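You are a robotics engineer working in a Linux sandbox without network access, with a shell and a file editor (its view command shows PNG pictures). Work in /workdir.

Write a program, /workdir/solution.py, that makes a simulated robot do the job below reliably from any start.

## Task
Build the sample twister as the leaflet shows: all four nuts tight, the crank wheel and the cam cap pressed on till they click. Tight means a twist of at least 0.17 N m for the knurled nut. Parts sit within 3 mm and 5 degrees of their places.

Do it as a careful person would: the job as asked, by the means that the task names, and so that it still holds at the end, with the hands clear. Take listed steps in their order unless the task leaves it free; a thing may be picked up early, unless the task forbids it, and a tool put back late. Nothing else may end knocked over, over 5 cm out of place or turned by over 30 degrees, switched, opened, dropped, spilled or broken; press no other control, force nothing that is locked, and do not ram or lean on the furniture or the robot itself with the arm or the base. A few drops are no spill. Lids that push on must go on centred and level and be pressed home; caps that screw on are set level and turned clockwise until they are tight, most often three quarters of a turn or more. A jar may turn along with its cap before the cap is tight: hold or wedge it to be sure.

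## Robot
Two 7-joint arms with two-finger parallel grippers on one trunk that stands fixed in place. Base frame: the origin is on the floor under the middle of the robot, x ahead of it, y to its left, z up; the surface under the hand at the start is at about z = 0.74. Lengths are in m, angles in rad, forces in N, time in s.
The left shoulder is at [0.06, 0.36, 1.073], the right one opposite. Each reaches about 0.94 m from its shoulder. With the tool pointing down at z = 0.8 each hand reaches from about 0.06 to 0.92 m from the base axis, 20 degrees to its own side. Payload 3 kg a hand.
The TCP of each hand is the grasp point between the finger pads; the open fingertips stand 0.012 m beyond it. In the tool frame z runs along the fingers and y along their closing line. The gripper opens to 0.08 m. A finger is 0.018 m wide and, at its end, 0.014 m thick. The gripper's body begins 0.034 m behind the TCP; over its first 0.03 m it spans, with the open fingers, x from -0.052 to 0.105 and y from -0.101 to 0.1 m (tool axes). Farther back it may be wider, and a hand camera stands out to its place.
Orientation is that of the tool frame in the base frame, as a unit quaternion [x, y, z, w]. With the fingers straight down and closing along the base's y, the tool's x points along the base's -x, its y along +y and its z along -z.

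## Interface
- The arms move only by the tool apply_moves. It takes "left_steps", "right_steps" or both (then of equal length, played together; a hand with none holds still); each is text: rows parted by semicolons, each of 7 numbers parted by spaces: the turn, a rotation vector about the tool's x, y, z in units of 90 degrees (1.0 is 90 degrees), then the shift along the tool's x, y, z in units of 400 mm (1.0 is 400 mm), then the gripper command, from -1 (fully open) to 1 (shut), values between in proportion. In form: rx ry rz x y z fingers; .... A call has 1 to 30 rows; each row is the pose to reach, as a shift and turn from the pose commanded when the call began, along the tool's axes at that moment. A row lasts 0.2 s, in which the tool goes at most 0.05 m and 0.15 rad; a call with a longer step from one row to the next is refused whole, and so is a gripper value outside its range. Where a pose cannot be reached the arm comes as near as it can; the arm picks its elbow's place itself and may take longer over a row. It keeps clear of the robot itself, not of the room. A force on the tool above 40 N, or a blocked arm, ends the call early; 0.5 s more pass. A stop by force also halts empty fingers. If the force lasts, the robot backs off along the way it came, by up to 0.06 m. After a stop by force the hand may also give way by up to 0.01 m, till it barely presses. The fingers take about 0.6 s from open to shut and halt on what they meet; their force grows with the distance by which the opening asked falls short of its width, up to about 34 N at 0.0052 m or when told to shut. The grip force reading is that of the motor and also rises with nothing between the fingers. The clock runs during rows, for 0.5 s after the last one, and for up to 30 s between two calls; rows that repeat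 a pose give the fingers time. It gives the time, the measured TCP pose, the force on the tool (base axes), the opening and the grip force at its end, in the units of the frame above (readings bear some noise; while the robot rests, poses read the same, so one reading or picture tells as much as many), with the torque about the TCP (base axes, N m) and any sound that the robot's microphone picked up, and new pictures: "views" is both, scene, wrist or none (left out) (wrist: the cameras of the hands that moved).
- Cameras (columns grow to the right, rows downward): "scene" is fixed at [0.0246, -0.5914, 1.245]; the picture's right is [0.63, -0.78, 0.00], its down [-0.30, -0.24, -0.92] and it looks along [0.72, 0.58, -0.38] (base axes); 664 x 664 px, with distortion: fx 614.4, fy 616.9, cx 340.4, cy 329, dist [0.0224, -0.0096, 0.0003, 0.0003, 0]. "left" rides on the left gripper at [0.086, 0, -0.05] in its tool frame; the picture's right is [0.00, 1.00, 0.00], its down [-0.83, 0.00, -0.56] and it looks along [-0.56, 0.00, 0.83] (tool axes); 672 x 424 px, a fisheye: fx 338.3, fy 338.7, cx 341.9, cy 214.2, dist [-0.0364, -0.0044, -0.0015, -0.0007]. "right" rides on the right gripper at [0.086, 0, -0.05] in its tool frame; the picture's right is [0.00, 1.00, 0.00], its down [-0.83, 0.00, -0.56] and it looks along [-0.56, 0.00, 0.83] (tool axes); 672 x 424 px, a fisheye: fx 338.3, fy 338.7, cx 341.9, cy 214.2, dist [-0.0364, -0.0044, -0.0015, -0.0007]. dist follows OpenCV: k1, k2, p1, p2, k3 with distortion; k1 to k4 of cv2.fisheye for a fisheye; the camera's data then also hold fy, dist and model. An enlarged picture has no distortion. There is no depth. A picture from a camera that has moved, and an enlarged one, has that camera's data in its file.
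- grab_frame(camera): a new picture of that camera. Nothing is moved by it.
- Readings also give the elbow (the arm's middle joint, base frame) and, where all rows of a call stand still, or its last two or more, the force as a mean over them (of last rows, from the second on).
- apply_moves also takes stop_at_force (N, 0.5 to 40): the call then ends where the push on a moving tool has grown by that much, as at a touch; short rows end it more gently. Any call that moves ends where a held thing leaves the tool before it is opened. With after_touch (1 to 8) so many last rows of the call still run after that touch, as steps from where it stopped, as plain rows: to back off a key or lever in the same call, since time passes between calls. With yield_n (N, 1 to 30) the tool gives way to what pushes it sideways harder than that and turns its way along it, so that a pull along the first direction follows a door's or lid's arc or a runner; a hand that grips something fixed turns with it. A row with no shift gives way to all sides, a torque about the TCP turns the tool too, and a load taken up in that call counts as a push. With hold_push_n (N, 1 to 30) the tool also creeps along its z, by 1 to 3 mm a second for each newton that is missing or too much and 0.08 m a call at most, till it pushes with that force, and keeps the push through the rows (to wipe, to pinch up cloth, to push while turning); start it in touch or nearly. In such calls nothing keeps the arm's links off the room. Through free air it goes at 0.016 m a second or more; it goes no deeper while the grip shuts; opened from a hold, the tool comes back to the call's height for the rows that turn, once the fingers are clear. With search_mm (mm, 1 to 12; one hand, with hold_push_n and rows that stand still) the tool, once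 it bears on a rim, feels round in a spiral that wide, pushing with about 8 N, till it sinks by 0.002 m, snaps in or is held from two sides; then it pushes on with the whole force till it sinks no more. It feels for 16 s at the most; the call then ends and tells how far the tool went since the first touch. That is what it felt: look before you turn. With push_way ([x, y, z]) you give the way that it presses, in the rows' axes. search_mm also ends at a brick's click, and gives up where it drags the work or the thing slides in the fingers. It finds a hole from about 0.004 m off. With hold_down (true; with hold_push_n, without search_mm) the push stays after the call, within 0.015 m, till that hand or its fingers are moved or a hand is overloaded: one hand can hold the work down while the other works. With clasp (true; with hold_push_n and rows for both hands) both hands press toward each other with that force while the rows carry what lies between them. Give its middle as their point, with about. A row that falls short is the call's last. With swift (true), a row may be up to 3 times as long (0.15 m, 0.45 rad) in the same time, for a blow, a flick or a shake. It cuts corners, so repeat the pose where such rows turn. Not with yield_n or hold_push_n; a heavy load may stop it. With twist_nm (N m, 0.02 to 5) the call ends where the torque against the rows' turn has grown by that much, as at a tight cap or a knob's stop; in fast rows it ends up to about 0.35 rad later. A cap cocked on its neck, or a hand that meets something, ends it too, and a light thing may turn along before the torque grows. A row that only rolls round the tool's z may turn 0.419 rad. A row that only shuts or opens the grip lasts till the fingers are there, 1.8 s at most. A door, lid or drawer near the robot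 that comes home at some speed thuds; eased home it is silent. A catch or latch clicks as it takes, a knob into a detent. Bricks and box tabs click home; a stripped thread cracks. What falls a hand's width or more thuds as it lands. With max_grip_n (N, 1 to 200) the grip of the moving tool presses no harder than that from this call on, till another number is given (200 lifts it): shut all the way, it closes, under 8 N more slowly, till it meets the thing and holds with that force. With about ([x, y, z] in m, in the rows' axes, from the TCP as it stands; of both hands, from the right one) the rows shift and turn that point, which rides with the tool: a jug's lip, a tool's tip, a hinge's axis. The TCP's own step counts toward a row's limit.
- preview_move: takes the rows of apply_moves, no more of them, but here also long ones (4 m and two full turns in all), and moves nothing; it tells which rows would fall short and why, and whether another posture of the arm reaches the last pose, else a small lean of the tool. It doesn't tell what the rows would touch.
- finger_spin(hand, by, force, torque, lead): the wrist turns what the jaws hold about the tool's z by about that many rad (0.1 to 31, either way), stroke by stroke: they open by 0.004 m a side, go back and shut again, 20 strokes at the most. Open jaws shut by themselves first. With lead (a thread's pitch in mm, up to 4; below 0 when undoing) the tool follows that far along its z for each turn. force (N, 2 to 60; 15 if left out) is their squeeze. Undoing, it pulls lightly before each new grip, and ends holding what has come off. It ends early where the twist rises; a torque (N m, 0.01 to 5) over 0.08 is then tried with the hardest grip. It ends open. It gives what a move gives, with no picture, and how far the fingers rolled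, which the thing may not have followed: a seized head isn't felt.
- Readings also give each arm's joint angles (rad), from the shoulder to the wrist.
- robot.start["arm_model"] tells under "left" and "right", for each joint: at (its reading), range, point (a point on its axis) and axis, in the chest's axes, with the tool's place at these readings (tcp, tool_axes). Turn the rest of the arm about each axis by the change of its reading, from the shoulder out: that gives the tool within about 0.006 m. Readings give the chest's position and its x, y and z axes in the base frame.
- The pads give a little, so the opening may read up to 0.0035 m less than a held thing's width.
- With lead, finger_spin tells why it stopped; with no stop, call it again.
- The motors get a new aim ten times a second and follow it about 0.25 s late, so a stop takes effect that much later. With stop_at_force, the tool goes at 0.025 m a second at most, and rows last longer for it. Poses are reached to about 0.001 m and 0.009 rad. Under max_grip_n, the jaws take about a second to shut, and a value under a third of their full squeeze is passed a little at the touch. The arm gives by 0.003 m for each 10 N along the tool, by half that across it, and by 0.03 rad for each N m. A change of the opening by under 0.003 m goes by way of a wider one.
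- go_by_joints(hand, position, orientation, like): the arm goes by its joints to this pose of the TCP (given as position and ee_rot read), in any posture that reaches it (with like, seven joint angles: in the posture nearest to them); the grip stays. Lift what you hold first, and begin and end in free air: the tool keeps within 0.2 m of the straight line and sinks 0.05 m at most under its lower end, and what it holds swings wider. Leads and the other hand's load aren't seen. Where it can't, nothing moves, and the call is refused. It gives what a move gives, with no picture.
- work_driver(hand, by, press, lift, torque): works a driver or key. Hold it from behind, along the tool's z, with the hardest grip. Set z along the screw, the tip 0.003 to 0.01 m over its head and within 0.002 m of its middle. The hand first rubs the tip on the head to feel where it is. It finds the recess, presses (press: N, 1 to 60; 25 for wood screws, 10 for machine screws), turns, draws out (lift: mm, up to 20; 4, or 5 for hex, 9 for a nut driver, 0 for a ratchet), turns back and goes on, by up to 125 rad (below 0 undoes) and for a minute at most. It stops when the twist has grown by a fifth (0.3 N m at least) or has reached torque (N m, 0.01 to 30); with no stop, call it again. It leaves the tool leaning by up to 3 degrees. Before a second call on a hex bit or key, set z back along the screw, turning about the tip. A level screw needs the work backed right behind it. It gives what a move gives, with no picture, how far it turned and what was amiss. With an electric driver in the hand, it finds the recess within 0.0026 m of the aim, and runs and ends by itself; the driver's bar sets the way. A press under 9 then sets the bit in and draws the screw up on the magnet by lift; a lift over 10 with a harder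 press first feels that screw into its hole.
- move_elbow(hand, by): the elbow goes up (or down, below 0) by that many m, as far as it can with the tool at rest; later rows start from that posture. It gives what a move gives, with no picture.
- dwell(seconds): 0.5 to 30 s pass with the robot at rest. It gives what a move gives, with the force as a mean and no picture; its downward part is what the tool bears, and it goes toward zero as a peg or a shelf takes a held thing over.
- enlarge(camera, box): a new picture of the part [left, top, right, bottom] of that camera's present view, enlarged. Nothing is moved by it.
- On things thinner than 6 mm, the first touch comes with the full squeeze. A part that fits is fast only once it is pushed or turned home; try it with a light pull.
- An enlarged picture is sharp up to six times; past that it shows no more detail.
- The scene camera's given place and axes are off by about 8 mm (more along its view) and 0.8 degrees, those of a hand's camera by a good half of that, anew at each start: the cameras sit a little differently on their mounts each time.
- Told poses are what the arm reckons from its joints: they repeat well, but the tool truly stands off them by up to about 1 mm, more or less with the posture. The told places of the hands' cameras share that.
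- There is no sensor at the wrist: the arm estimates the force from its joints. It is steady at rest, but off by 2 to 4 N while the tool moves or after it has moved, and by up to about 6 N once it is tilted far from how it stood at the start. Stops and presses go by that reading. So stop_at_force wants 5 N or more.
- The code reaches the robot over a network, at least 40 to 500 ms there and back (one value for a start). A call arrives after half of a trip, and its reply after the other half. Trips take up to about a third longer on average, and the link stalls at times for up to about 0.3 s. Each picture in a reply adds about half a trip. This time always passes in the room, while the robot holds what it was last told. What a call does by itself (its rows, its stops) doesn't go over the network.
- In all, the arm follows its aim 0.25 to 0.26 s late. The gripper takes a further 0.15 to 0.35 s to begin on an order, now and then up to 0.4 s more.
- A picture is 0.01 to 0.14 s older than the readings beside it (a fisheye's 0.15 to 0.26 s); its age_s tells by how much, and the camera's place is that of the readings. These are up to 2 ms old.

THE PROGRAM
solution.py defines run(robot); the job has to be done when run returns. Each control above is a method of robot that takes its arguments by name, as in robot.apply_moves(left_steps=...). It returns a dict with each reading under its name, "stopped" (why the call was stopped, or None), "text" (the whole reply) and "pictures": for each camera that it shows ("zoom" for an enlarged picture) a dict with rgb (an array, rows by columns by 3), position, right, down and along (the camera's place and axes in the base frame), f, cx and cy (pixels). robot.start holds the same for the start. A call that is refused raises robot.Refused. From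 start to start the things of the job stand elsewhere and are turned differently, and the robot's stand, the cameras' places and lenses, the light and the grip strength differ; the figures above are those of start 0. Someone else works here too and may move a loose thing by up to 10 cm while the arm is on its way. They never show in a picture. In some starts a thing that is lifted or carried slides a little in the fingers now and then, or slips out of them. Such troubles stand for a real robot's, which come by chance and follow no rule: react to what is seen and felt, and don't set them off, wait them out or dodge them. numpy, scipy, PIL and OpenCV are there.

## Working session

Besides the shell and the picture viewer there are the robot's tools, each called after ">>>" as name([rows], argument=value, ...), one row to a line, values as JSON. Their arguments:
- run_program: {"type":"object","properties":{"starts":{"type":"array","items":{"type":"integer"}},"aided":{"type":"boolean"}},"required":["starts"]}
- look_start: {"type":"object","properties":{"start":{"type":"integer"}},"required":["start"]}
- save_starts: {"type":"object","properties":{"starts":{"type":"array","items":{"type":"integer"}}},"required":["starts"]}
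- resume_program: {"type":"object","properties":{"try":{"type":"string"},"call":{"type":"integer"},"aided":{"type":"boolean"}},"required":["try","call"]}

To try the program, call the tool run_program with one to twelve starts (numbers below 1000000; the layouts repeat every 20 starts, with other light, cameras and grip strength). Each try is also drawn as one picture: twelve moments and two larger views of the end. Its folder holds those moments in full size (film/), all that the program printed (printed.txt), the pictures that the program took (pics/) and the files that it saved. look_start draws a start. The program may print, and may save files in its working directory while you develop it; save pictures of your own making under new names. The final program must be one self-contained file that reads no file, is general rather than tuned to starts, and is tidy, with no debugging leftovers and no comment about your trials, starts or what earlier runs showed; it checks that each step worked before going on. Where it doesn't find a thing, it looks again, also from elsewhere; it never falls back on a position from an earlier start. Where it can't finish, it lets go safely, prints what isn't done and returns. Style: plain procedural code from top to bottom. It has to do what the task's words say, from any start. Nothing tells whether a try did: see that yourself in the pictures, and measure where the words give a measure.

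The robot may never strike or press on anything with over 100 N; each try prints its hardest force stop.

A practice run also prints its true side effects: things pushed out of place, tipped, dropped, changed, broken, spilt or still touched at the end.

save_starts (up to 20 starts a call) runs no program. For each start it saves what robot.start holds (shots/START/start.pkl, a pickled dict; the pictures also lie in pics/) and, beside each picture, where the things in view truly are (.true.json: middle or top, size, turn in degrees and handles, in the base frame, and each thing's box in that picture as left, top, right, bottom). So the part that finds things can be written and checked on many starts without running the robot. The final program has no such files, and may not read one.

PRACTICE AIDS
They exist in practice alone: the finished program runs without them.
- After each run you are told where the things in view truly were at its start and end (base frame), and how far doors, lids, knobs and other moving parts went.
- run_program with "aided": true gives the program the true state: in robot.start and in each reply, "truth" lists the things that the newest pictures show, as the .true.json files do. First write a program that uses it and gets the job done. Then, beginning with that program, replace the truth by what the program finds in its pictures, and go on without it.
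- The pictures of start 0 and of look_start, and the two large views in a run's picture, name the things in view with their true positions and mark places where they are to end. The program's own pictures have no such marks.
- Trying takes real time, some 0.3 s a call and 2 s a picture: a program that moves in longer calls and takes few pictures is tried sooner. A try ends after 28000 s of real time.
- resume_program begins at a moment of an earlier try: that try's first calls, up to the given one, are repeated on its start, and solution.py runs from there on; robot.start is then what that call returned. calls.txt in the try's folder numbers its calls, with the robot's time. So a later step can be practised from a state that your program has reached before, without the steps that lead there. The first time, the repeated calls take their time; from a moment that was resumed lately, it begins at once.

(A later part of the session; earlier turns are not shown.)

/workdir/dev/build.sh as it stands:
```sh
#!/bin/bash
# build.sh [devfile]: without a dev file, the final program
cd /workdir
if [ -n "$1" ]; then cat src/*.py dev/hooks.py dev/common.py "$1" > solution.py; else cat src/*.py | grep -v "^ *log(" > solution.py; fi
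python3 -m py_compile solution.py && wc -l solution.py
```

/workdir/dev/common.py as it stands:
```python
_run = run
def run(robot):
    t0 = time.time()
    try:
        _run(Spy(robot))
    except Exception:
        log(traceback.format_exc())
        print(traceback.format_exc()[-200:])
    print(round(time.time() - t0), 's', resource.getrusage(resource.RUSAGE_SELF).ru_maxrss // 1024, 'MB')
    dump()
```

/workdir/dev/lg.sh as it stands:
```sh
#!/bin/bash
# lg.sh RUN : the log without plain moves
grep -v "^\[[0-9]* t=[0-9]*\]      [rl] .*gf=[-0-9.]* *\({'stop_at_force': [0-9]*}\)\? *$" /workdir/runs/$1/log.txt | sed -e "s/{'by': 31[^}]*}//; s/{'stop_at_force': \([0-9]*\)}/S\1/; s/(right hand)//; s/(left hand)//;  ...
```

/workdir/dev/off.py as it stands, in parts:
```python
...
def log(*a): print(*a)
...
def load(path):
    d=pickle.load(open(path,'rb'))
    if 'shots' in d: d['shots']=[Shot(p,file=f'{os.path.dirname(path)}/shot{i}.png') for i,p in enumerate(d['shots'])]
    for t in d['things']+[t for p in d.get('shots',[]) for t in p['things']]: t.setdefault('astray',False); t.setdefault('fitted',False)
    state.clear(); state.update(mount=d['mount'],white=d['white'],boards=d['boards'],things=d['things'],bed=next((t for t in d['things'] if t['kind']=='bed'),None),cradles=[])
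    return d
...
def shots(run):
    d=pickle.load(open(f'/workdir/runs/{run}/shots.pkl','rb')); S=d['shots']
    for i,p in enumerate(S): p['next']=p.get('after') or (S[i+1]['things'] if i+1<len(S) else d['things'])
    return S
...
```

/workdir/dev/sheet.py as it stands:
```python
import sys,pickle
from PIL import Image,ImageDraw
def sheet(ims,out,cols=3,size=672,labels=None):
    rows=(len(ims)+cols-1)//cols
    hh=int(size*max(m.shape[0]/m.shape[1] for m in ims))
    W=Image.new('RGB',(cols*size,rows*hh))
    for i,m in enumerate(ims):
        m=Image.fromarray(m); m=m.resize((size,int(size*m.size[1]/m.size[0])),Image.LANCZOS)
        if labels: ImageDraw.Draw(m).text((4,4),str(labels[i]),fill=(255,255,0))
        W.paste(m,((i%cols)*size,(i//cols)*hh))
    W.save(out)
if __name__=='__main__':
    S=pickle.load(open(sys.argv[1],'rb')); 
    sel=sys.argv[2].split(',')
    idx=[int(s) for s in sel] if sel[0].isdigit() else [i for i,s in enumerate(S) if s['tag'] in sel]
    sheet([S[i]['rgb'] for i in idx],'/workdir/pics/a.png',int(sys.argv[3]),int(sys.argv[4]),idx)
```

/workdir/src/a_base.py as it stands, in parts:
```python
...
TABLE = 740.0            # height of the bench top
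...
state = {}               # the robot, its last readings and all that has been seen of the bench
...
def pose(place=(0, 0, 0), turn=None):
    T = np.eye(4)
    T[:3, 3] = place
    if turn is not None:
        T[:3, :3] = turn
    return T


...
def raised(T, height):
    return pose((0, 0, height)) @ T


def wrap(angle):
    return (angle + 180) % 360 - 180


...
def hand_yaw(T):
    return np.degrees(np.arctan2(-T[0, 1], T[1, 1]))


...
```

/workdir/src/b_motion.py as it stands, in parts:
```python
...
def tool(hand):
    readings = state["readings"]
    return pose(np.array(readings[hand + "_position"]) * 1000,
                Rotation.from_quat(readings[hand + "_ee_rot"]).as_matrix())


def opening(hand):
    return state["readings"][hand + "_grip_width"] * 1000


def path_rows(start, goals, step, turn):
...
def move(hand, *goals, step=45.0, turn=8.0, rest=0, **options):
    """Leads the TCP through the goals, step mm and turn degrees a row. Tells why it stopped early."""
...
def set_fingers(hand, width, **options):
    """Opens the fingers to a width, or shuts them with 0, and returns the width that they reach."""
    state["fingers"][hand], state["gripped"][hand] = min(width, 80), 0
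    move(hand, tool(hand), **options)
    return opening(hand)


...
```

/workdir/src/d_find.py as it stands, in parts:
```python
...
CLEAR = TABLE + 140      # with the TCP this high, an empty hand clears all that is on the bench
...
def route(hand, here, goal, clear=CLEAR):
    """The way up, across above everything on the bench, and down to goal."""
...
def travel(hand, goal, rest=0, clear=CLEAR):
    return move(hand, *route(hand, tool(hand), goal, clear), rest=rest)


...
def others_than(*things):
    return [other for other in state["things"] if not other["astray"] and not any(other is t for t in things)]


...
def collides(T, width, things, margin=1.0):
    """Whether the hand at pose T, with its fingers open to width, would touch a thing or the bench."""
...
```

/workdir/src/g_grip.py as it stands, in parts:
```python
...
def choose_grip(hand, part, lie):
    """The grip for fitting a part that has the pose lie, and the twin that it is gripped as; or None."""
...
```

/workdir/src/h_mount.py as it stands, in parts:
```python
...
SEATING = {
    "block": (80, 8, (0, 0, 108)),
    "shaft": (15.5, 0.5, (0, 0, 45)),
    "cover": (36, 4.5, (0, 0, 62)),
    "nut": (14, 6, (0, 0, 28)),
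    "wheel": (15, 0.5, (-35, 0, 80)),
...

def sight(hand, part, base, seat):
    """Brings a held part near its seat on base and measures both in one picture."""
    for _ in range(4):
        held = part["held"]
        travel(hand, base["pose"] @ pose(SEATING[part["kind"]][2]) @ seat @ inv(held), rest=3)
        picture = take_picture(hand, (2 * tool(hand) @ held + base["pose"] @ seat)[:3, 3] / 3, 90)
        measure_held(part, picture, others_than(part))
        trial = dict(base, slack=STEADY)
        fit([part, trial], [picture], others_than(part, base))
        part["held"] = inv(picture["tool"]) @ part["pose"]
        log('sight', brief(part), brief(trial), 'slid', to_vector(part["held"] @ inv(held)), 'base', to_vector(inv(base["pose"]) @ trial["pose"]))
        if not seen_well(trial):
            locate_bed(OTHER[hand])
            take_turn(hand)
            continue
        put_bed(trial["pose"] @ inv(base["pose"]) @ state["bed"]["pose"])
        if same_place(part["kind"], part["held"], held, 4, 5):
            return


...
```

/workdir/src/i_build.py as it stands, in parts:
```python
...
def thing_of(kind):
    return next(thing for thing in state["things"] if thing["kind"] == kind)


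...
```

>>> run_program(starts=[168,169,170,171,172,173,174,175], aided=true)

```text
start 168: the program ran to its end; ended at 1222 s after 575 calls; force stops 0; side effects: none; picture: runs/029_start168/film.png
truly, at the start (base frame, m): twister bed middle [0.851, 0.035, 0.788], turned -103.0 degrees; bearing block middle [0.721, -0.185, 0.771], turned -90.0 degrees; bearing cover middle [0.828, -0.185, 0.76], turned -90.0 degrees; bearing block middle [0.721, -0.24, 0.771], turned -90.0 degrees; bearing cover middle [0.828, -0.24, 0.76], turned -90.0 degrees; twister shaft middle [0.631, -0.26, 0.764], turned 0.0 degrees; tailstock slide middle [0.662, 0.307, 0.781], turned -93.0 degrees; tailstock spring middle [0.659, 0.432, 0.759], turned 177.0 degrees; brass jaw middle [0.752, 0.303, 0.757], turned -93.0 degrees; cam lever middle [0.792, 0.416, 0.756], turned -93.0 degrees; knurled nut middle [0.846, -0.305, 0.757], turned -90.0 degrees; knurled nut middle [0.794, -0.305, 0.757], turned -90.0 degrees; knurled nut middle [0.846, -0.365, 0.757], turned -90.0 degrees; knurled nut middle [0.731, -0.305, 0.757], turned -90.0 degrees; red crank wheel middle [0.749, -0.383, 0.778], turned 180.0 degrees; black cam cap middle [0.827, 0.299, 0.757], turned -93.0 degrees
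truly, at the end (base frame, m): twister bed middle [0.646, 0.046, 0.788], turned -106.0 degrees; bearing block middle [0.629, -0.011, 0.778], turned -106.0 degrees; bearing cover middle [0.629, -0.011, 0.811], turned -106.0 degrees; bearing block middle [0.611, -0.074, 0.778], turned 74.0 degrees; bearing cover middle [0.611, -0.074, 0.811], turned -106.0 degrees; twister shaft middle [0.622, -0.034, 0.8], turned 164.0 degrees; tailstock slide middle [0.66, 0.138, 0.788], turned -106.0 degrees; tailstock spring middle [0.655, 0.082, 0.766], turned -16.0 degrees; brass jaw middle [0.664, 0.138, 0.8], turned -106.0 degrees; cam lever middle [0.618, 0.151, 0.802], turned -106.0 degrees; knurled nut middle [0.64, -0.082, 0.836], turned -127.0 degrees; knurled nut middle [0.6, -0.003, 0.836], turned -117.0 degrees; knurled nut middle [0.582, -0.066, 0.836], turned -129.0 degrees; knurled nut middle [0.658, -0.02, 0.836], turned -85.0 degrees; red crank wheel middle [0.597, -0.123, 0.8], turned 164.0 degrees; black cam cap middle [0.643, 0.144, 0.818], turned 23.0 degrees
The twister is built.
1085 s 251 MB

start 169: the program ran to its end; ended at 716 s after 450 calls; force stops 0; side effects: none; picture: runs/029_start169/film.png
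truly, at the start (base frame, m): twister bed middle [0.83, 0.039, 0.788], turned -89.0 degrees; bearing block middle [0.721, -0.185, 0.771], turned -90.0 degrees; bearing cover middle [0.828, -0.185, 0.76], turned -90.0 degrees; bearing block middle [0.721, -0.24, 0.771], turned -90.0 degrees; bearing cover middle [0.828, -0.24, 0.76], turned -90.0 degrees; twister shaft middle [0.631, -0.26, 0.764], turned 0.0 degrees; tailstock slide middle [0.673, 0.294, 0.781], turned -85.0 degrees; tailstock spring middle [0.653, 0.417, 0.759], turned -175.0 degrees; brass jaw middle [0.763, 0.301, 0.757], turned -85.0 degrees; cam lever middle [0.787, 0.419, 0.756], turned -85.0 degrees; knurled nut middle [0.846, -0.305, 0.757], turned -90.0 degrees; knurled nut middle [0.794, -0.305, 0.757], turned -90.0 degrees; knurled nut middle [0.846, -0.365, 0.757], turned -90.0 degrees; knurled nut middle [0.731, -0.305, 0.757], turned -90.0 degrees; red crank wheel middle [0.749, -0.383, 0.778], turned 180.0 degrees; black cam cap middle [0.837, 0.307, 0.757], turned -85.0 degrees
truly, at the end (base frame, m): twister bed middle [0.648, 0.037, 0.788], turned -93.0 degrees; bearing block middle [0.645, -0.023, 0.778], turned -93.0 degrees; bearing cover middle [0.645, -0.023, 0.811], turned -93.0 degrees; bearing block middle [0.641, -0.088, 0.778], turned -93.0 degrees; bearing cover middle [0.641, -0.088, 0.811], turned -93.0 degrees; twister shaft middle [0.644, -0.047, 0.799], turned -3.0 degrees; tailstock slide middle [0.642, 0.13, 0.788], turned -93.0 degrees; tailstock spring middle [0.649, 0.073, 0.766], turned -3.0 degrees; brass jaw middle [0.646, 0.129, 0.8], turned -94.0 degrees; cam lever middle [0.598, 0.132, 0.802], turned -93.0 degrees; knurled nut middle [0.671,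 -0.089, 0.836], turned -115.0 degrees; knurled nut middle [0.615, -0.021, 0.836], turned -115.0 degrees; knurled nut middle [0.611, -0.086, 0.836], turned -114.0 degrees; knurled nut middle [0.675, -0.025, 0.836], turned -71.0 degrees; red crank wheel middle [0.639, -0.139, 0.799], turned -3.0 degrees; black cam cap middle [0.623, 0.131, 0.818], turned -74.0 degrees
The twister is built.
766 s 236 MB

start 170: the program ran to its end; ended at 920 s after 560 calls; force stops 0; side effects: tw spring on the floor; picture: runs/029_start170/film.png
truly, at the start (base frame, m): twister bed middle [0.85, 0.029, 0.788], turned -77.0 degrees; bearing block middle [0.712, -0.195, 0.771], turned -88.0 degrees; bearing cover middle [0.819, -0.191, 0.76], turned -88.0 degrees; bearing block middle [0.714, -0.25, 0.771], turned -88.0 degrees; bearing cover middle [0.821, -0.246, 0.76], turned -88.0 degrees; twister shaft middle [0.625, -0.273, 0.764], turned 2.0 degrees; tailstock slide middle [0.661, 0.299, 0.781], turned -91.0 degrees; tailstock spring middle [0.654, 0.424, 0.759], turned 179.0 degrees; brass jaw middle [0.751, 0.297, 0.757], turned -91.0 degrees; cam lever middle [0.788, 0.411, 0.756], turned -91.0 degrees; knurled nut middle [0.842, -0.31, 0.757], turned -88.0 degrees; knurled nut middle [0.79, -0.312, 0.757], turned -88.0 degrees; knurled nut middle [0.844, -0.37, 0.757], turned -88.0 degrees; knurled nut middle [0.727, -0.315, 0.757], turned -88.0 degrees; red crank wheel middle [0.748, -0.392, 0.778], turned -178.0 degrees; black cam cap middle [0.826, 0.295, 0.757], turned -91.0 degrees
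truly, at the end (base frame, m): twister bed middle [0.646, 0.027, 0.788], turned -92.0 degrees; bearing block middle [0.644, -0.032, 0.778], turned -92.0 degrees; bearing cover middle [0.644, -0.032, 0.811], turned -92.0 degrees; bearing block middle [0.642, -0.098, 0.778], turned -92.0 degrees; bearing cover middle [0.642, -0.098, 0.811], turned -92.0 degrees; twister shaft middle [0.643, -0.056, 0.8], turned -1.0 degrees; tailstock slide middle [0.638, 0.12, 0.788], turned -92.0 degrees; tailstock spring middle [-0.102, 0.603, 0.01], turned 127.0 degrees; brass jaw middle [0.751, 0.297, 0.757], turned -91.0 degrees; cam lever middle [0.788, 0.411, 0.756], turned -91.0 degrees; knurled nut middle [0.672, -0.098, 0.836], turned -108.0 degrees; knurled nut middle [0.614, -0.032, 0.836], turned -109.0 degrees; knurled nut middle [0.612, -0.096, 0.836], turned -114.0 degrees; knurled nut middle [0.674, -0.034, 0.836], turned -87.0 degrees; red crank wheel middle [0.64, -0.149, 0.8], turned 178.0 degrees; black cam cap middle [0.826, 0.295, 0.757], turned -91.0 degrees
STUCK a spring is not to be found
All parts are fitted, but the lever does not point the right way.
913 s 238 MB

start 171: the program ran to its end; ended at 1061 s after 577 calls; force stops 0; side effects: none; picture: runs/029_start171/film.png
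truly, at the start (base frame, m): twister bed middle [0.833, 0.066, 0.788], turned -102.0 degrees; bearing block middle [0.726, -0.177, 0.771], turned -95.0 degrees; bearing cover middle [0.833, -0.186, 0.76], turned -95.0 degrees; bearing block middle [0.722, -0.232, 0.771], turned -95.0 degrees; bearing cover middle [0.828, -0.241, 0.76], turned -95.0 degrees; twister shaft middle [0.63, -0.245, 0.764], turned -5.0 degrees; tailstock slide middle [0.653, 0.312, 0.781], turned -91.0 degrees; tailstock spring middle [0.646, 0.437, 0.759], turned 179.0 degrees; brass jaw middle [0.743, 0.311, 0.757], turned -91.0 degrees; cam lever middle [0.779, 0.425, 0.756], turned -91.0 degrees; knurled nut middle [0.841, -0.307, 0.757], turned -95.0 degrees; knurled nut middle [0.789, -0.303, 0.757], turned -95.0 degrees; knurled nut middle [0.836, -0.367, 0.757], turned -95.0 degrees; knurled nut middle [0.727, -0.298, 0.757], turned -95.0 degrees; red crank wheel middle [0.739, -0.377, 0.778], turned 175.0 degrees; black cam cap middle [0.818, 0.31, 0.757], turned -91.0 degrees
truly, at the end (base frame, m): twister bed middle [0.644, 0.05, 0.788], turned -92.0 degrees; bearing block middle [0.642, -0.01, 0.778], turned -92.0 degrees; bearing cover middle [0.642, -0.011, 0.811], turned -92.0 degrees; bearing block middle [0.639, -0.075, 0.778], turned -92.0 degrees; bearing cover middle [0.639, -0.075, 0.811], turned 87.0 degrees; twister shaft middle [0.641, -0.035, 0.8], turned -2.0 degrees; tailstock slide middle [0.636, 0.141, 0.788], turned -92.0 degrees; tailstock spring middle [0.645, 0.085, 0.766], turned 178.0 degrees; brass jaw middle [0.64, 0.14, 0.8], turned -92.0 degrees; cam lever middle [0.592, 0.142, 0.802], turned -92.0 degrees; knurled nut middle [0.841, -0.307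, 0.757], turned -95.0 degrees; knurled nut middle [0.789, -0.303, 0.757], turned -95.0 degrees; knurled nut middle [0.836, -0.367, 0.757], turned -95.0 degrees; knurled nut middle [0.645, -0.047, 0.764], turned 21.0 degrees; red crank wheel middle [0.738, -0.377, 0.778], turned 175.0 degrees; black cam cap middle [0.617, 0.142, 0.818], turned -79.0 degrees
STUCK a nut is not to be found
The twister is built.
969 s 241 MB

start 172: the program ran to its end; ended at 1035 s after 586 calls; force stops 0; side effects: none; picture: runs/029_start172/film.png
truly, at the start (base frame, m): twister bed middle [0.818, 0.041, 0.788], turned -79.0 degrees; bearing block middle [0.711, -0.175, 0.771], turned -90.0 degrees; bearing cover middle [0.818, -0.174, 0.76], turned -90.0 degrees; bearing block middle [0.712, -0.23, 0.771], turned -90.0 degrees; bearing cover middle [0.819, -0.229, 0.76], turned -90.0 degrees; twister shaft middle [0.622, -0.251, 0.764], turned 0.0 degrees; tailstock slide middle [0.654, 0.289, 0.781], turned -88.0 degrees; tailstock spring middle [0.642, 0.414, 0.759], turned -179.0 degrees; brass jaw middle [0.744, 0.291, 0.757], turned -88.0 degrees; cam lever middle [0.776, 0.407, 0.756], turned -88.0 degrees; knurled nut middle [0.837, -0.294, 0.757], turned -90.0 degrees; knurled nut middle [0.785, -0.294, 0.757], turned -90.0 degrees; knurled nut middle [0.838, -0.354, 0.757], turned -90.0 degrees; knurled nut middle [0.722, -0.295, 0.757], turned -90.0 degrees; red crank wheel middle [0.741, -0.373, 0.778], turned -180.0 degrees; black cam cap middle [0.819, 0.293, 0.757], turned -88.0 degrees
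truly, at the end (base frame, m): twister bed middle [0.657, 0.042, 0.788], turned -100.0 degrees; bearing block middle [0.647, -0.017, 0.778], turned -100.0 degrees; bearing cover middle [0.635, -0.082, 0.811], turned 80.0 degrees; bearing block middle [0.635, -0.081, 0.778], turned -100.0 degrees; bearing cover middle [0.647, -0.017, 0.811], turned -100.0 degrees; twister shaft middle [0.642, -0.041, 0.8], turned -10.0 degrees; tailstock slide middle [0.662, 0.134, 0.788], turned -100.0 degrees; tailstock spring middle [0.663, 0.077, 0.766], turned -10.0 degrees; brass jaw middle [0.667, 0.133, 0.8], turned 79.0 degrees; cam lever middle [0.619, 0.142, 0.802], turned -101.0 degrees; knurled nut middle [0.665, -0.087, 0.836], turned -118.0 degrees; knurled nut middle [0.617, -0.012, 0.836], turned -123.0 degrees; knurled nut middle [0.606, -0.076, 0.836], turned -124.0 degrees; knurled nut middle [0.676, -0.023, 0.836], turned -72.0 degrees; red crank wheel middle [0.626, -0.132, 0.8], turned -10.0 degrees; black cam cap middle [0.644, 0.137, 0.818], turned -84.0 degrees
The twister is built.
1026 s 240 MB

start 173: the program ran to its end; ended at 1132 s after 545 calls; force stops 0; side effects: none; picture: runs/029_start173/film.png
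truly, at the start (base frame, m): twister bed middle [0.841, 0.031, 0.788], turned -95.0 degrees; bearing block middle [0.731, -0.182, 0.771], turned -94.0 degrees; bearing cover middle [0.838, -0.19, 0.76], turned -94.0 degrees; bearing block middle [0.727, -0.237, 0.771], turned -94.0 degrees; bearing cover middle [0.833, -0.244, 0.76], turned -94.0 degrees; twister shaft middle [0.635, -0.25, 0.764], turned -5.0 degrees; tailstock slide middle [0.684, 0.28, 0.781], turned -81.0 degrees; tailstock spring middle [0.656, 0.402, 0.759], turned -171.0 degrees; brass jaw middle [0.773, 0.294, 0.757], turned -81.0 degrees; cam lever middle [0.79, 0.412, 0.756], turned -81.0 degrees; knurled nut middle [0.847, -0.311, 0.757], turned -94.0 degrees; knurled nut middle [0.795, -0.307, 0.757], turned -94.0 degrees; knurled nut middle [0.842, -0.37, 0.757], turned -94.0 degrees; knurled nut middle [0.732, -0.302, 0.757], turned -94.0 degrees; red crank wheel middle [0.744, -0.381, 0.778], turned 176.0 degrees; black cam cap middle [0.847, 0.305, 0.757], turned -81.0 degrees
truly, at the end (base frame, m): twister bed middle [0.648, 0.028, 0.788], turned -93.0 degrees; bearing block middle [0.645, -0.031, 0.778], turned -93.0 degrees; bearing cover middle [0.645, -0.031, 0.811], turned -93.0 degrees; bearing block middle [0.642, -0.097, 0.778], turned -93.0 degrees; bearing cover middle [0.642, -0.096, 0.811], turned -93.0 degrees; twister shaft middle [0.644, -0.056, 0.8], turned -3.0 degrees; tailstock slide middle [0.641, 0.121, 0.788], turned -93.0 degrees; tailstock spring middle [0.651, 0.065, 0.766], turned 177.0 degrees; brass jaw middle [0.645, 0.12, 0.8], turned -92.0 degrees; cam lever middle [0.596, 0.123, 0.802], turned -93.0 degrees; knurled nut middle [0.672, -0.098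, 0.836], turned -109.0 degrees; knurled nut middle [0.615, -0.03, 0.836], turned -116.0 degrees; knurled nut middle [0.612, -0.095, 0.836], turned -118.0 degrees; knurled nut middle [0.675, -0.033, 0.836], turned -144.0 degrees; red crank wheel middle [0.64, -0.148, 0.8], turned 177.0 degrees; black cam cap middle [0.622, 0.122, 0.818], turned -69.0 degrees
The twister is built.
1017 s 238 MB

start 174: the program ran to its end; ended at 700 s after 426 calls; force stops 0; side effects: none; picture: runs/029_start174/film.png
truly, at the start (base frame, m): twister bed middle [0.837, 0.061, 0.788], turned -81.0 degrees; bearing block middle [0.721, -0.185, 0.771], turned -90.0 degrees; bearing cover middle [0.828, -0.185, 0.76], turned -90.0 degrees; bearing block middle [0.721, -0.24, 0.771], turned -90.0 degrees; bearing cover middle [0.828, -0.24, 0.76], turned -90.0 degrees; twister shaft middle [0.631, -0.26, 0.764], turned 0.0 degrees; tailstock slide middle [0.671, 0.308, 0.781], turned -88.0 degrees; tailstock spring middle [0.657, 0.433, 0.759], turned -178.0 degrees; brass jaw middle [0.761, 0.311, 0.757], turned -88.0 degrees; cam lever middle [0.791, 0.427, 0.756], turned -88.0 degrees; knurled nut middle [0.846, -0.305, 0.757], turned -90.0 degrees; knurled nut middle [0.794, -0.305, 0.757], turned -90.0 degrees; knurled nut middle [0.846, -0.365, 0.757], turned -90.0 degrees; knurled nut middle [0.731, -0.305, 0.757], turned -90.0 degrees; red crank wheel middle [0.749, -0.383, 0.778], turned 180.0 degrees; black cam cap middle [0.836, 0.314, 0.757], turned -88.0 degrees
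truly, at the end (base frame, m): twister bed middle [0.646, 0.05, 0.788], turned -93.0 degrees; bearing block middle [0.643, -0.009, 0.778], turned -93.0 degrees; bearing cover middle [0.643, -0.009, 0.811], turned -93.0 degrees; bearing block middle [0.641, -0.075, 0.778], turned -92.0 degrees; bearing cover middle [0.64, -0.074, 0.811], turned -93.0 degrees; twister shaft middle [0.642, -0.034, 0.8], turned 178.0 degrees; tailstock slide middle [0.639, 0.142, 0.788], turned -93.0 degrees; tailstock spring middle [0.647, 0.086, 0.766], turned 177.0 degrees; brass jaw middle [0.643, 0.142, 0.8], turned -93.0 degrees; cam lever middle [0.595, 0.145, 0.802], turned -93.0 degrees; knurled nut middle [0.671, -0.076, 0.836], turned -116.0 degrees; knurled nut middle [0.614, -0.008, 0.836], turned -115.0 degrees; knurled nut middle [0.611, -0.073, 0.836], turned -115.0 degrees; knurled nut middle [0.673, -0.011, 0.836], turned -71.0 degrees; red crank wheel middle [0.639, -0.126, 0.8], turned -2.0 degrees; black cam cap middle [0.62, 0.143, 0.818], turned -76.0 degrees
The twister is built.
727 s 239 MB

start 175: the program ran to its end; ended at 917 s after 545 calls; force stops 0; side effects: none; picture: runs/029_start175/film.png
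truly, at the start (base frame, m): twister bed middle [0.846, 0.022, 0.788], turned -61.0 degrees; bearing block middle [0.716, -0.194, 0.771], turned -90.0 degrees; bearing cover middle [0.823, -0.195, 0.76], turned -90.0 degrees; bearing block middle [0.716, -0.249, 0.771], turned -90.0 degrees; bearing cover middle [0.823, -0.25, 0.76], turned -90.0 degrees; twister shaft middle [0.626, -0.269, 0.764], turned -1.0 degrees; tailstock slide middle [0.665, 0.302, 0.781], turned -88.0 degrees; tailstock spring middle [0.652, 0.427, 0.759], turned -178.0 degrees; brass jaw middle [0.755, 0.305, 0.757], turned -88.0 degrees; cam lever middle [0.786, 0.421, 0.756], turned -88.0 degrees; knurled nut middle [0.841, -0.315, 0.757], turned -90.0 degrees; knurled nut middle [0.789, -0.315, 0.757], turned -90.0 degrees; knurled nut middle [0.84, -0.375, 0.757], turned -90.0 degrees; knurled nut middle [0.726, -0.314, 0.757], turned -90.0 degrees; red crank wheel middle [0.743, -0.392, 0.778], turned 179.0 degrees; black cam cap middle [0.83, 0.307, 0.757], turned -88.0 degrees
truly, at the end (base frame, m): twister bed middle [0.648, 0.035, 0.788], turned -95.0 degrees; bearing block middle [0.643, -0.024, 0.778], turned 85.0 degrees; bearing cover middle [0.643, -0.024, 0.811], turned -95.0 degrees; bearing block middle [0.637, -0.089, 0.778], turned -96.0 degrees; bearing cover middle [0.637, -0.089, 0.811], turned -96.0 degrees; twister shaft middle [0.64, -0.048, 0.8], turned 175.0 degrees; tailstock slide middle [0.646, 0.128, 0.788], turned -95.0 degrees; tailstock spring middle [0.652, 0.07, 0.766], turned -5.0 degrees; brass jaw middle [0.65, 0.127, 0.8], turned -95.0 degrees; cam lever middle [0.602, 0.132, 0.802], turned -96.0 degrees; knurled nut middle [0.667, -0.092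, 0.836], turned -113.0 degrees; knurled nut middle [0.613, -0.022, 0.836], turned 62.0 degrees; knurled nut middle [0.607, -0.086, 0.836], turned -121.0 degrees; knurled nut middle [0.673, -0.027, 0.836], turned 152.0 degrees; red crank wheel middle [0.632, -0.14, 0.8], turned 174.0 degrees; black cam cap middle [0.627, 0.129, 0.818], turned -100.0 degrees
The twister is built.
914 s 241 MB
```

```bash
cd /workdir; for s in 168 169 170 171 172 173 174 175; do echo "-- $s"; dev/lg.sh 029_start$s 200 | grep "DROP\|LOST\|STUCK\|nudge\| turn \|left the" | sed 's/ t=[0-9]*//; s/pick.*//; s/F=\[[^]]*\] //; s/: the held.*//' | cut -c1-60 | tr '\n' ';' ; echo; done
```

```text
-- 168
[65] DROP block [ 724.44 -176.44 892.08];[67] LOST block;[106] DROP block [610.4 -73.36 899.19];[108] LOST block;[122] turn right 20 ;[147] r [770.1 -75.3 797. ] yaw=89.7 w=0.0 gf=27.4 row 1 ;[147] LOST block;[226] DROP cover [ 821.05 -235.39 897.72];[228] LOST cover;[246] LOST cover;[305] DROP nut [ 795.42 -304.21 882.8 ];[307] LOST nut;[363] DROP nut [ 842.63 -369.85 894.63];[365] LOST nut;[499] DROP cap [642.03 145.67 880. ];[501] LOST cap;[536] turn left 18.0 ;
-- 169
[81] DROP block [ 718.66 -237.14 880.35];[83] LOST block;[122] DROP shaft [ 632.61 -274.68 866.36];[124] LOST shaft;[216] DROP nut [ 791.91 -306.75 835.18];[218] LOST nut;[355] DROP jaw [761.28 299. 850.24];[357] LOST jaw;[395] DROP lever [812.31 422.33 842.21];[397] LOST lever;
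-- 170
[81] DROP block [ 713.87 -250.23 847.68];[83] LOST block;[176] DROP nut [ 702.11 -181.42 880. ];[178] LOST nut;[293] DROP slide [636.72 101.16 880. ];[295] LOST slide;[341] DROP spring [655.29 423.47 862.53];[343] LOST spring;[550] STUCK a spring is not to be found;
-- 171
[81] DROP block [ 721.43 -230.93 848.7 ];[83] LOST block;[158] DROP cover [ 705.62 -134.24 884.39];[160] LOST cover;[199] DROP nut [677.46 -43.44 880. ];[201] LOST nut;[386] STUCK a nut is not to be found;[397] DROP slide [641.34 187.21 880. ];[399] LOST slide;[413] turn left 58 ;[457] DROP spring [645.21 430.68 896.75];[459] LOST spring;[522] DROP lever [805.71 416.54 860.9 ];[524] LOST lever;
-- 172
[65] DROP block [ 702.24 -156.47 882.22];[67] LOST block;[106] DROP block [ 653.65 -120. 894.2 ];[108] LOST block;[121] nudge right [ 597.19 -138.15 770.15] [60. -0. -0.] [ 0;[140] turn right 20 ;[158] nudge right [ 660.22 -159.82 769.81] [55.43 22.96 0. ];[176] nudge right [ 760.27 -162.12 763.04] [11.48 27.72 0. ];[195] turn right 44 ;[215] turn right 20 ;[371] DROP nut [ 838.99 -356.33 854.24];[373] LOST nut;[470] DROP jaw [746.13 296.64 857.58];[472] LOST jaw;[486] turn left 50.0 ;[531] DROP lever [799.58 407.83 846.48];[533] LOST lever;
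-- 173
[47] r [698.1 -83.7 813.8] yaw=102.3 w=0.0 gf=19.0 row 15 ;[71] DROP block [644.02 -31.53 899.16];[73] LOST block;[93] DROP block [ 692.03 -179.59 887.75];[95] LOST block;[134] DROP shaft [ 636.89 -251.43 879.7 ];[136] LOST shaft;[210] DROP nut [ 728.53 -287.6 880. ];[212] LOST nut;[268] DROP nut [ 845.84 -306.85 844.35];[270] LOST nut;[326] DROP wheel [640.42 -97.54 886.65];[328] LOST wheel;[342] turn right 58 ;[390] DROP slide [673.8 240.54 880. ];[392] LOST slide;[450] DROP jaw [749.27 265.13 880. ];[452] LOST jaw;[490] DROP lever [735.49 296.69 880. ];[492] LOST lever;
-- 174
[65] LOST block;[123] DROP cover [ 821.59 -194.37 887.75];[125] LOST cover;[163] DROP cover [ 827.33 -240.5 820.46];[165] LOST cover;[276] DROP wheel [ 747. -363.79 876.61];[278] LOST wheel;[292] turn right 58 ;
-- 175
[63] DROP block [657.43 -61.17 894.8 ];[65] LOST block;[79] turn right 20 ;[142] DROP shaft [ 636.55 -100.02 880. ];[144] LOST shaft;[158] turn right 26 ;[200] DROP cover [ 825.27 -196.61 834.25];[202] LOST cover;[258] DROP nut [ 693.64 -143.78 880. ];[260] LOST nut;[274] turn right 24.4 ;[316] DROP nut [ 724.97 -208.56 880. ];[318] LOST nut;[332] turn right 24.4 ;[508] DROP cap [653.34 152.17 880. ];[510] LOST cap;
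```

```bash
cd /workdir; dev/lg.sh 029_start170 200 | awk '/===== spring/{f=1} f' | head -14 | cut -c1-160; dev/lg.sh 029_start171 200 | awk '/===== nut/{f=1} f' | grep -v picture | head -24 | cut -c1-160
```

```text
[333 t=530] ===== spring
[336 t=534] picture 74 left
[336 t=534] close spring(654.2,423.4,758.6,87.8|0.50)
[341 t=541] DROP spring [655.29 423.47 862.53]
[342 t=542] l [655.8 423.6 862.6] yaw=-92.7 F=[0.2, 0.9, 0.5] w=26.4 gf=0.0 {'heard': 'thud'} 
[343 t=543] l [655.8 423.6 862.6] yaw=-92.6 F=[0.4, 0.9, 0.5] w=26.4 gf=0.1 {'heard': 'thud, thud'} 
[343 t=543] LOST spring
[344 t=547] TRUTH spring(-102, 603, 10) y127 t90
[345 t=547] picture 75 left
[345 t=547] check spring(645.8,64.1,767.3,-91.6|0.01) bed(644.9,28.3,741.4,-91.6|0.85) [ 0. 0. 0. 0. 0. -0.]
[347 t=550] picture 76 left
[347 t=550] check spring(646.3,63.6,766.8,-91.6|0.02) bed(645.5,27.8,741.0,-91.6|0.83) [-0. 0. -0. 0. 0. 0.]
[349 t=554] picture 77 left
[349 t=554] check spring(646.6,64.2,766.5,-91.7|0.02) bed(645.7,28.4,740.7,-91.7|0.78) [ 0. 0. -0. -0. 0. 0.]
[191 t=358] ===== nut
[194 t=363] close nut(725.8,-297.6,749.3,0.0|0.91)
[199 t=371] DROP nut [677.46 -43.44 880. ]
[200 t=372] r [678.1 -44.2 880.2] yaw=59.8 F=[0.3, 1.5, -3.1] w=30.7 gf=0.0 {'heard': 'thud'} 
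[201 t=374] LOST nut
[202 t=376] TRUTH nut(645, -47, 764) y21 t0
[233 t=437] r [793.7 -37.4 949.4] yaw=-42.2 F=[-0.1, -0.1, 0.1] w=30.7 gf=0.0 {'right hand out of reach, approached as far as the arm can': 'row 7 (row 7: the a
[246 t=461] l [805.4 63. 950.5] yaw=45.6 F=[-0.5, -0.4, 0.3] w=29.8 gf=0.1 {'left hand out of reach, approached as far as the arm can': 'row 7 (row 7: the arm i
[287 t=537] review spring(645.3,436.3,758.6,90.3|0.60) spring(646.0,435.8,758.6,92.4|0.50)
[326 t=613] r [795.1 -37.3 950. ] yaw=-41.9 F=[-1.6, 0.4, -1.7] w=30.7 gf=0.0 {'right hand out of reach, approached as far as the arm can': 'row 7 (row 7: the a
[339 t=637] l [805.2 63.5 950. ] yaw=45.5 F=[0.1, -0.7, -0.1] w=29.8 gf=0.0 {'left hand out of reach, approached as far as the arm can': 'row 7 (row 7: the arm 
[380 t=714] review spring(646.0,435.8,758.6,92.4|0.60) spring(646.1,436.1,758.6,90.7|0.54)
[386 t=724] STUCK a nut is not to be found
[389 t=730] located bed(644.3,48.9,740.5,-92.9|0.00) bed(643.5,48.6,741.1,-91.9|0.65)
[389 t=730] ===== slide
[392 t=738] close slide(652.8,311.6,749.8,-90.6|0.80)
[397 t=746] DROP slide [641.34 187.21 880. ]
[399 t=749] LOST slide
[400 t=751] TRUTH slide(634, 216, 787) y-92 t34
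[411 t=767] inspect slide [625.15 208.64 773.72] ('slide(632.8,196.7,760.5,-92.0|0.80)', 0.79, array([0.56, 0. , 0.83]))
[412 t=767] preview left 4 [633. 190. 799.] [-0.01 -0.28 -0.96] 88 every row is in reach
[413 t=767] preview left 8 [777. 163. 768.] [ 0.27 -0.15 -0.95] -30 every row is in reach
[413 t=767] turn left 58 pick [ -0.01 -0.28 -0.96 632.56 190.25 798.51] place [ 0.27 -0.15 -0.95 776.95 163.31 767.9 ] [0. 0. 1.]
[424 t=802] TRUTH slide(801, 150, 772) y150 t0
```

```bash
cd /workdir; python3 - <<'E'
h=open('src/h_mount.py').read()
h=h.replace('''def sight(hand, part, base, seat):
''','''def carrying_height(hand, part, goal):
    """The spring, which would roll off the bench if it fell far, goes as low as the things on its way allow."""
    for height in np.arange(TABLE + 60, CLEAR, 20) if part["kind"] == "spring" else ():
        up, *across = route(hand, tool(hand), goal, height)
        if not any(collides(T, opening(hand), others_than(part), 15) for T in path_rows(up, across, 20, 15)):
            return height
    return CLEAR


def sight(hand, part, base, seat):
''')
h=h.replace('''        travel(hand, base["pose"] @ pose(SEATING[part["kind"]][2]) @ seat @ inv(held), rest=3)
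''','''        near = base["pose"] @ pose(SEATING[part["kind"]][2]) @ seat @ inv(held)
        travel(hand, near, rest=3, clear=carrying_height(hand, part, near))
''')
open('src/h_mount.py','w').write(h)
E
cat > dev/t16.py <<'E'
exec(open('/workdir/dev/off.py').read())
import re
for run in sorted(glob.glob('/workdir/runs/028*')):
    d=load(f'{run}/shots.pkl'); S=d['shots']; last=None
    for line in open(f'{run}/log.txt'):
        m=re.search(r'picture (\d+)',line)
        if m: last=int(m.group(1))
        if 'close spring' in line: break
    state['things']=S[last]['things']; state['bed']=thing_of('bed'); part=thing_of('spring')
    grip,twin=choose_grip('left',part,part['pose']); T=raised(part['pose']@grip,20)
    state['readings']={'left_position':T[:3,3]/1000,'left_ee_rot':Rotation.from_matrix(T[:3,:3]).as_quat(),'left_grip_width':0.019,'left_joint angles':[0]*6+[np.radians(wrap(hand_yaw(T)+65)-45)]}
    near=state['bed']['pose']@pose(SEATING['spring'][2])@pose((-35.8,0,25.8))@inv(twin)@grip
    t=time.time(); print(run[-8:],carrying_height('left',part,near),round(time.time()-t,2),T[:3,3],hand_yaw(T),near[:3,3],hand_yaw(near))
E
python3 dev/t16.py
```

```text
start160 840.0 0.17 [646.95 435.32 787.1 ] -89.40434498417922 [712.26  72.07 836.52] -93.6892805022922
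start161 840.0 0.15 [659.17 428.19 787.11] -96.10263882260067 [713.24  72.16 836.1 ] -93.05648394086565
start162 840.0 0.13 [657.13 417.3  787.11] -88.3175282782646 [700.75  70.19 836.8 ] -88.84816951954886
start163 840.0 0.13 [645.02 417.15 787.11] -86.34005475673911 [712.26  79.26 836.56] -91.83167856178513
start164 840.0 0.13 [645.53 434.95 787.12] -87.37111017473329 [712.9   82.28 836.27] -93.48928209482861
start165 840.0 0.14 [648.97 413.72 787.09] -91.91835506763971 [712.22  74.1  836.21] -91.36853092538901
start166 840.0 0.14 [642.87 410.52 787.11] -89.12776794889616 [727.49  72.84 836.59] -102.17143124985495
start167 840.0 0.15 [641.88 407.68 787.11] -86.34662457237849 [715.64  68.11 836.24] -94.21329973234855
```

```bash
cd /workdir; sed -i 's/collides(T, opening(hand), others_than(part), 15) for T in path_rows/collides(T, opening(hand), others_than(part), 12) for T in path_rows/' src/h_mount.py; python3 dev/t16.py; sed -i 's/others_than(part), 12) for T in path_rows/others_than(part), 10) for T in path_rows/' src/h_mount.py; python3 dev/t16.py
```

```text
start160 820.0 0.11 [646.95 435.32 787.1 ] -89.40434498417922 [712.26  72.07 836.52] -93.6892805022922
start161 840.0 0.13 [659.17 428.19 787.11] -96.10263882260067 [713.24  72.16 836.1 ] -93.05648394086565
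start162 800.0 0.06 [657.13 417.3  787.11] -88.3175282782646 [700.75  70.19 836.8 ] -88.84816951954886
start163 820.0 0.09 [645.02 417.15 787.11] -86.34005475673911 [712.26  79.26 836.56] -91.83167856178513
start164 820.0 0.1 [645.53 434.95 787.12] -87.37111017473329 [712.9   82.28 836.27] -93.48928209482861
start165 840.0 0.13 [648.97 413.72 787.09] -91.91835506763971 [712.22  74.1  836.21] -91.36853092538901
start166 840.0 0.13 [642.87 410.52 787.11] -89.12776794889616 [727.49  72.84 836.59] -102.17143124985495
start167 820.0 0.1 [641.88 407.68 787.11] -86.34662457237849 [715.64  68.11 836.24] -94.21329973234855
start160 820.0 0.11 [646.95 435.32 787.1 ] -89.40434498417922 [712.26  72.07 836.52] -93.6892805022922
start161 820.0 0.1 [659.17 428.19 787.11] -96.10263882260067 [713.24  72.16 836.1 ] -93.05648394086565
start162 800.0 0.06 [657.13 417.3  787.11] -88.3175282782646 [700.75  70.19 836.8 ] -88.84816951954886
start163 820.0 0.09 [645.02 417.15 787.11] -86.34005475673911 [712.26  79.26 836.56] -91.83167856178513
start164 820.0 0.09 [645.53 434.95 787.12] -87.37111017473329 [712.9   82.28 836.27] -93.48928209482861
start165 820.0 0.09 [648.97 413.72 787.09] -91.91835506763971 [712.22  74.1  836.21] -91.36853092538901
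start166 820.0 0.09 [642.87 410.52 787.11] -89.12776794889616 [727.49  72.84 836.59] -102.17143124985495
start167 820.0 0.1 [641.88 407.68 787.11] -86.34662457237849 [715.64  68.11 836.24] -94.21329973234855
```

```bash
cd /workdir; cat dev/left.py; cat > dev/lab3.py <<'E'
STEPS = [s for s in STEPS if s[0] == 'left']
_sight = sight
RNG = np.random.default_rng()
def sight(hand, part, base, seat):
    if part.get('dropped', 0) < (3 if part['kind'] == 'spring' else 1) and (part['kind'] == 'spring' or RNG.random() < 0.5):
        part['dropped'] = part.get('dropped', 0) + 1
        hover = base["pose"] @ pose(SEATING[part["kind"]][2]) @ seat @ inv(part["held"])
        height = carrying_height(hand, part, hover)
        rows = path_rows(tool(hand), route(hand, tool(hand), hover, height), 20, 8)
        n = 1 + int(len(rows) * RNG.random() ** 2)
        move(hand, *rows[:n])
        log('DROP', part['kind'], tool(hand)[:3, 3], height)
        set_fingers(hand, opening(hand) + 8); move(hand, tool(hand), rest=4); state['gripped'][hand] = 10
        raise Lost
    _sight(hand, part, base, seat)
E
dev/build.sh dev/lab3.py
```

```text
import sys,re,glob,numpy as np,collections
L=collections.defaultdict(list)
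for pre in sys.argv[1:]:
  for f in sorted(glob.glob(f'/workdir/runs/{pre}_*/log.txt')):
    for l in open(f):
        if '] sight ' in l: k=re.search(r'sight (\w+)',l)[1]
        if '] left ' in l: L[k].append(float(l.split('left ')[1].split()[0]))
for k,v in L.items():
    v=np.sort(v); print(f'{k:7}',len(v),'min',v[0],'med',np.median(v),'top',v[v>1.2])
2088 solution.py
```

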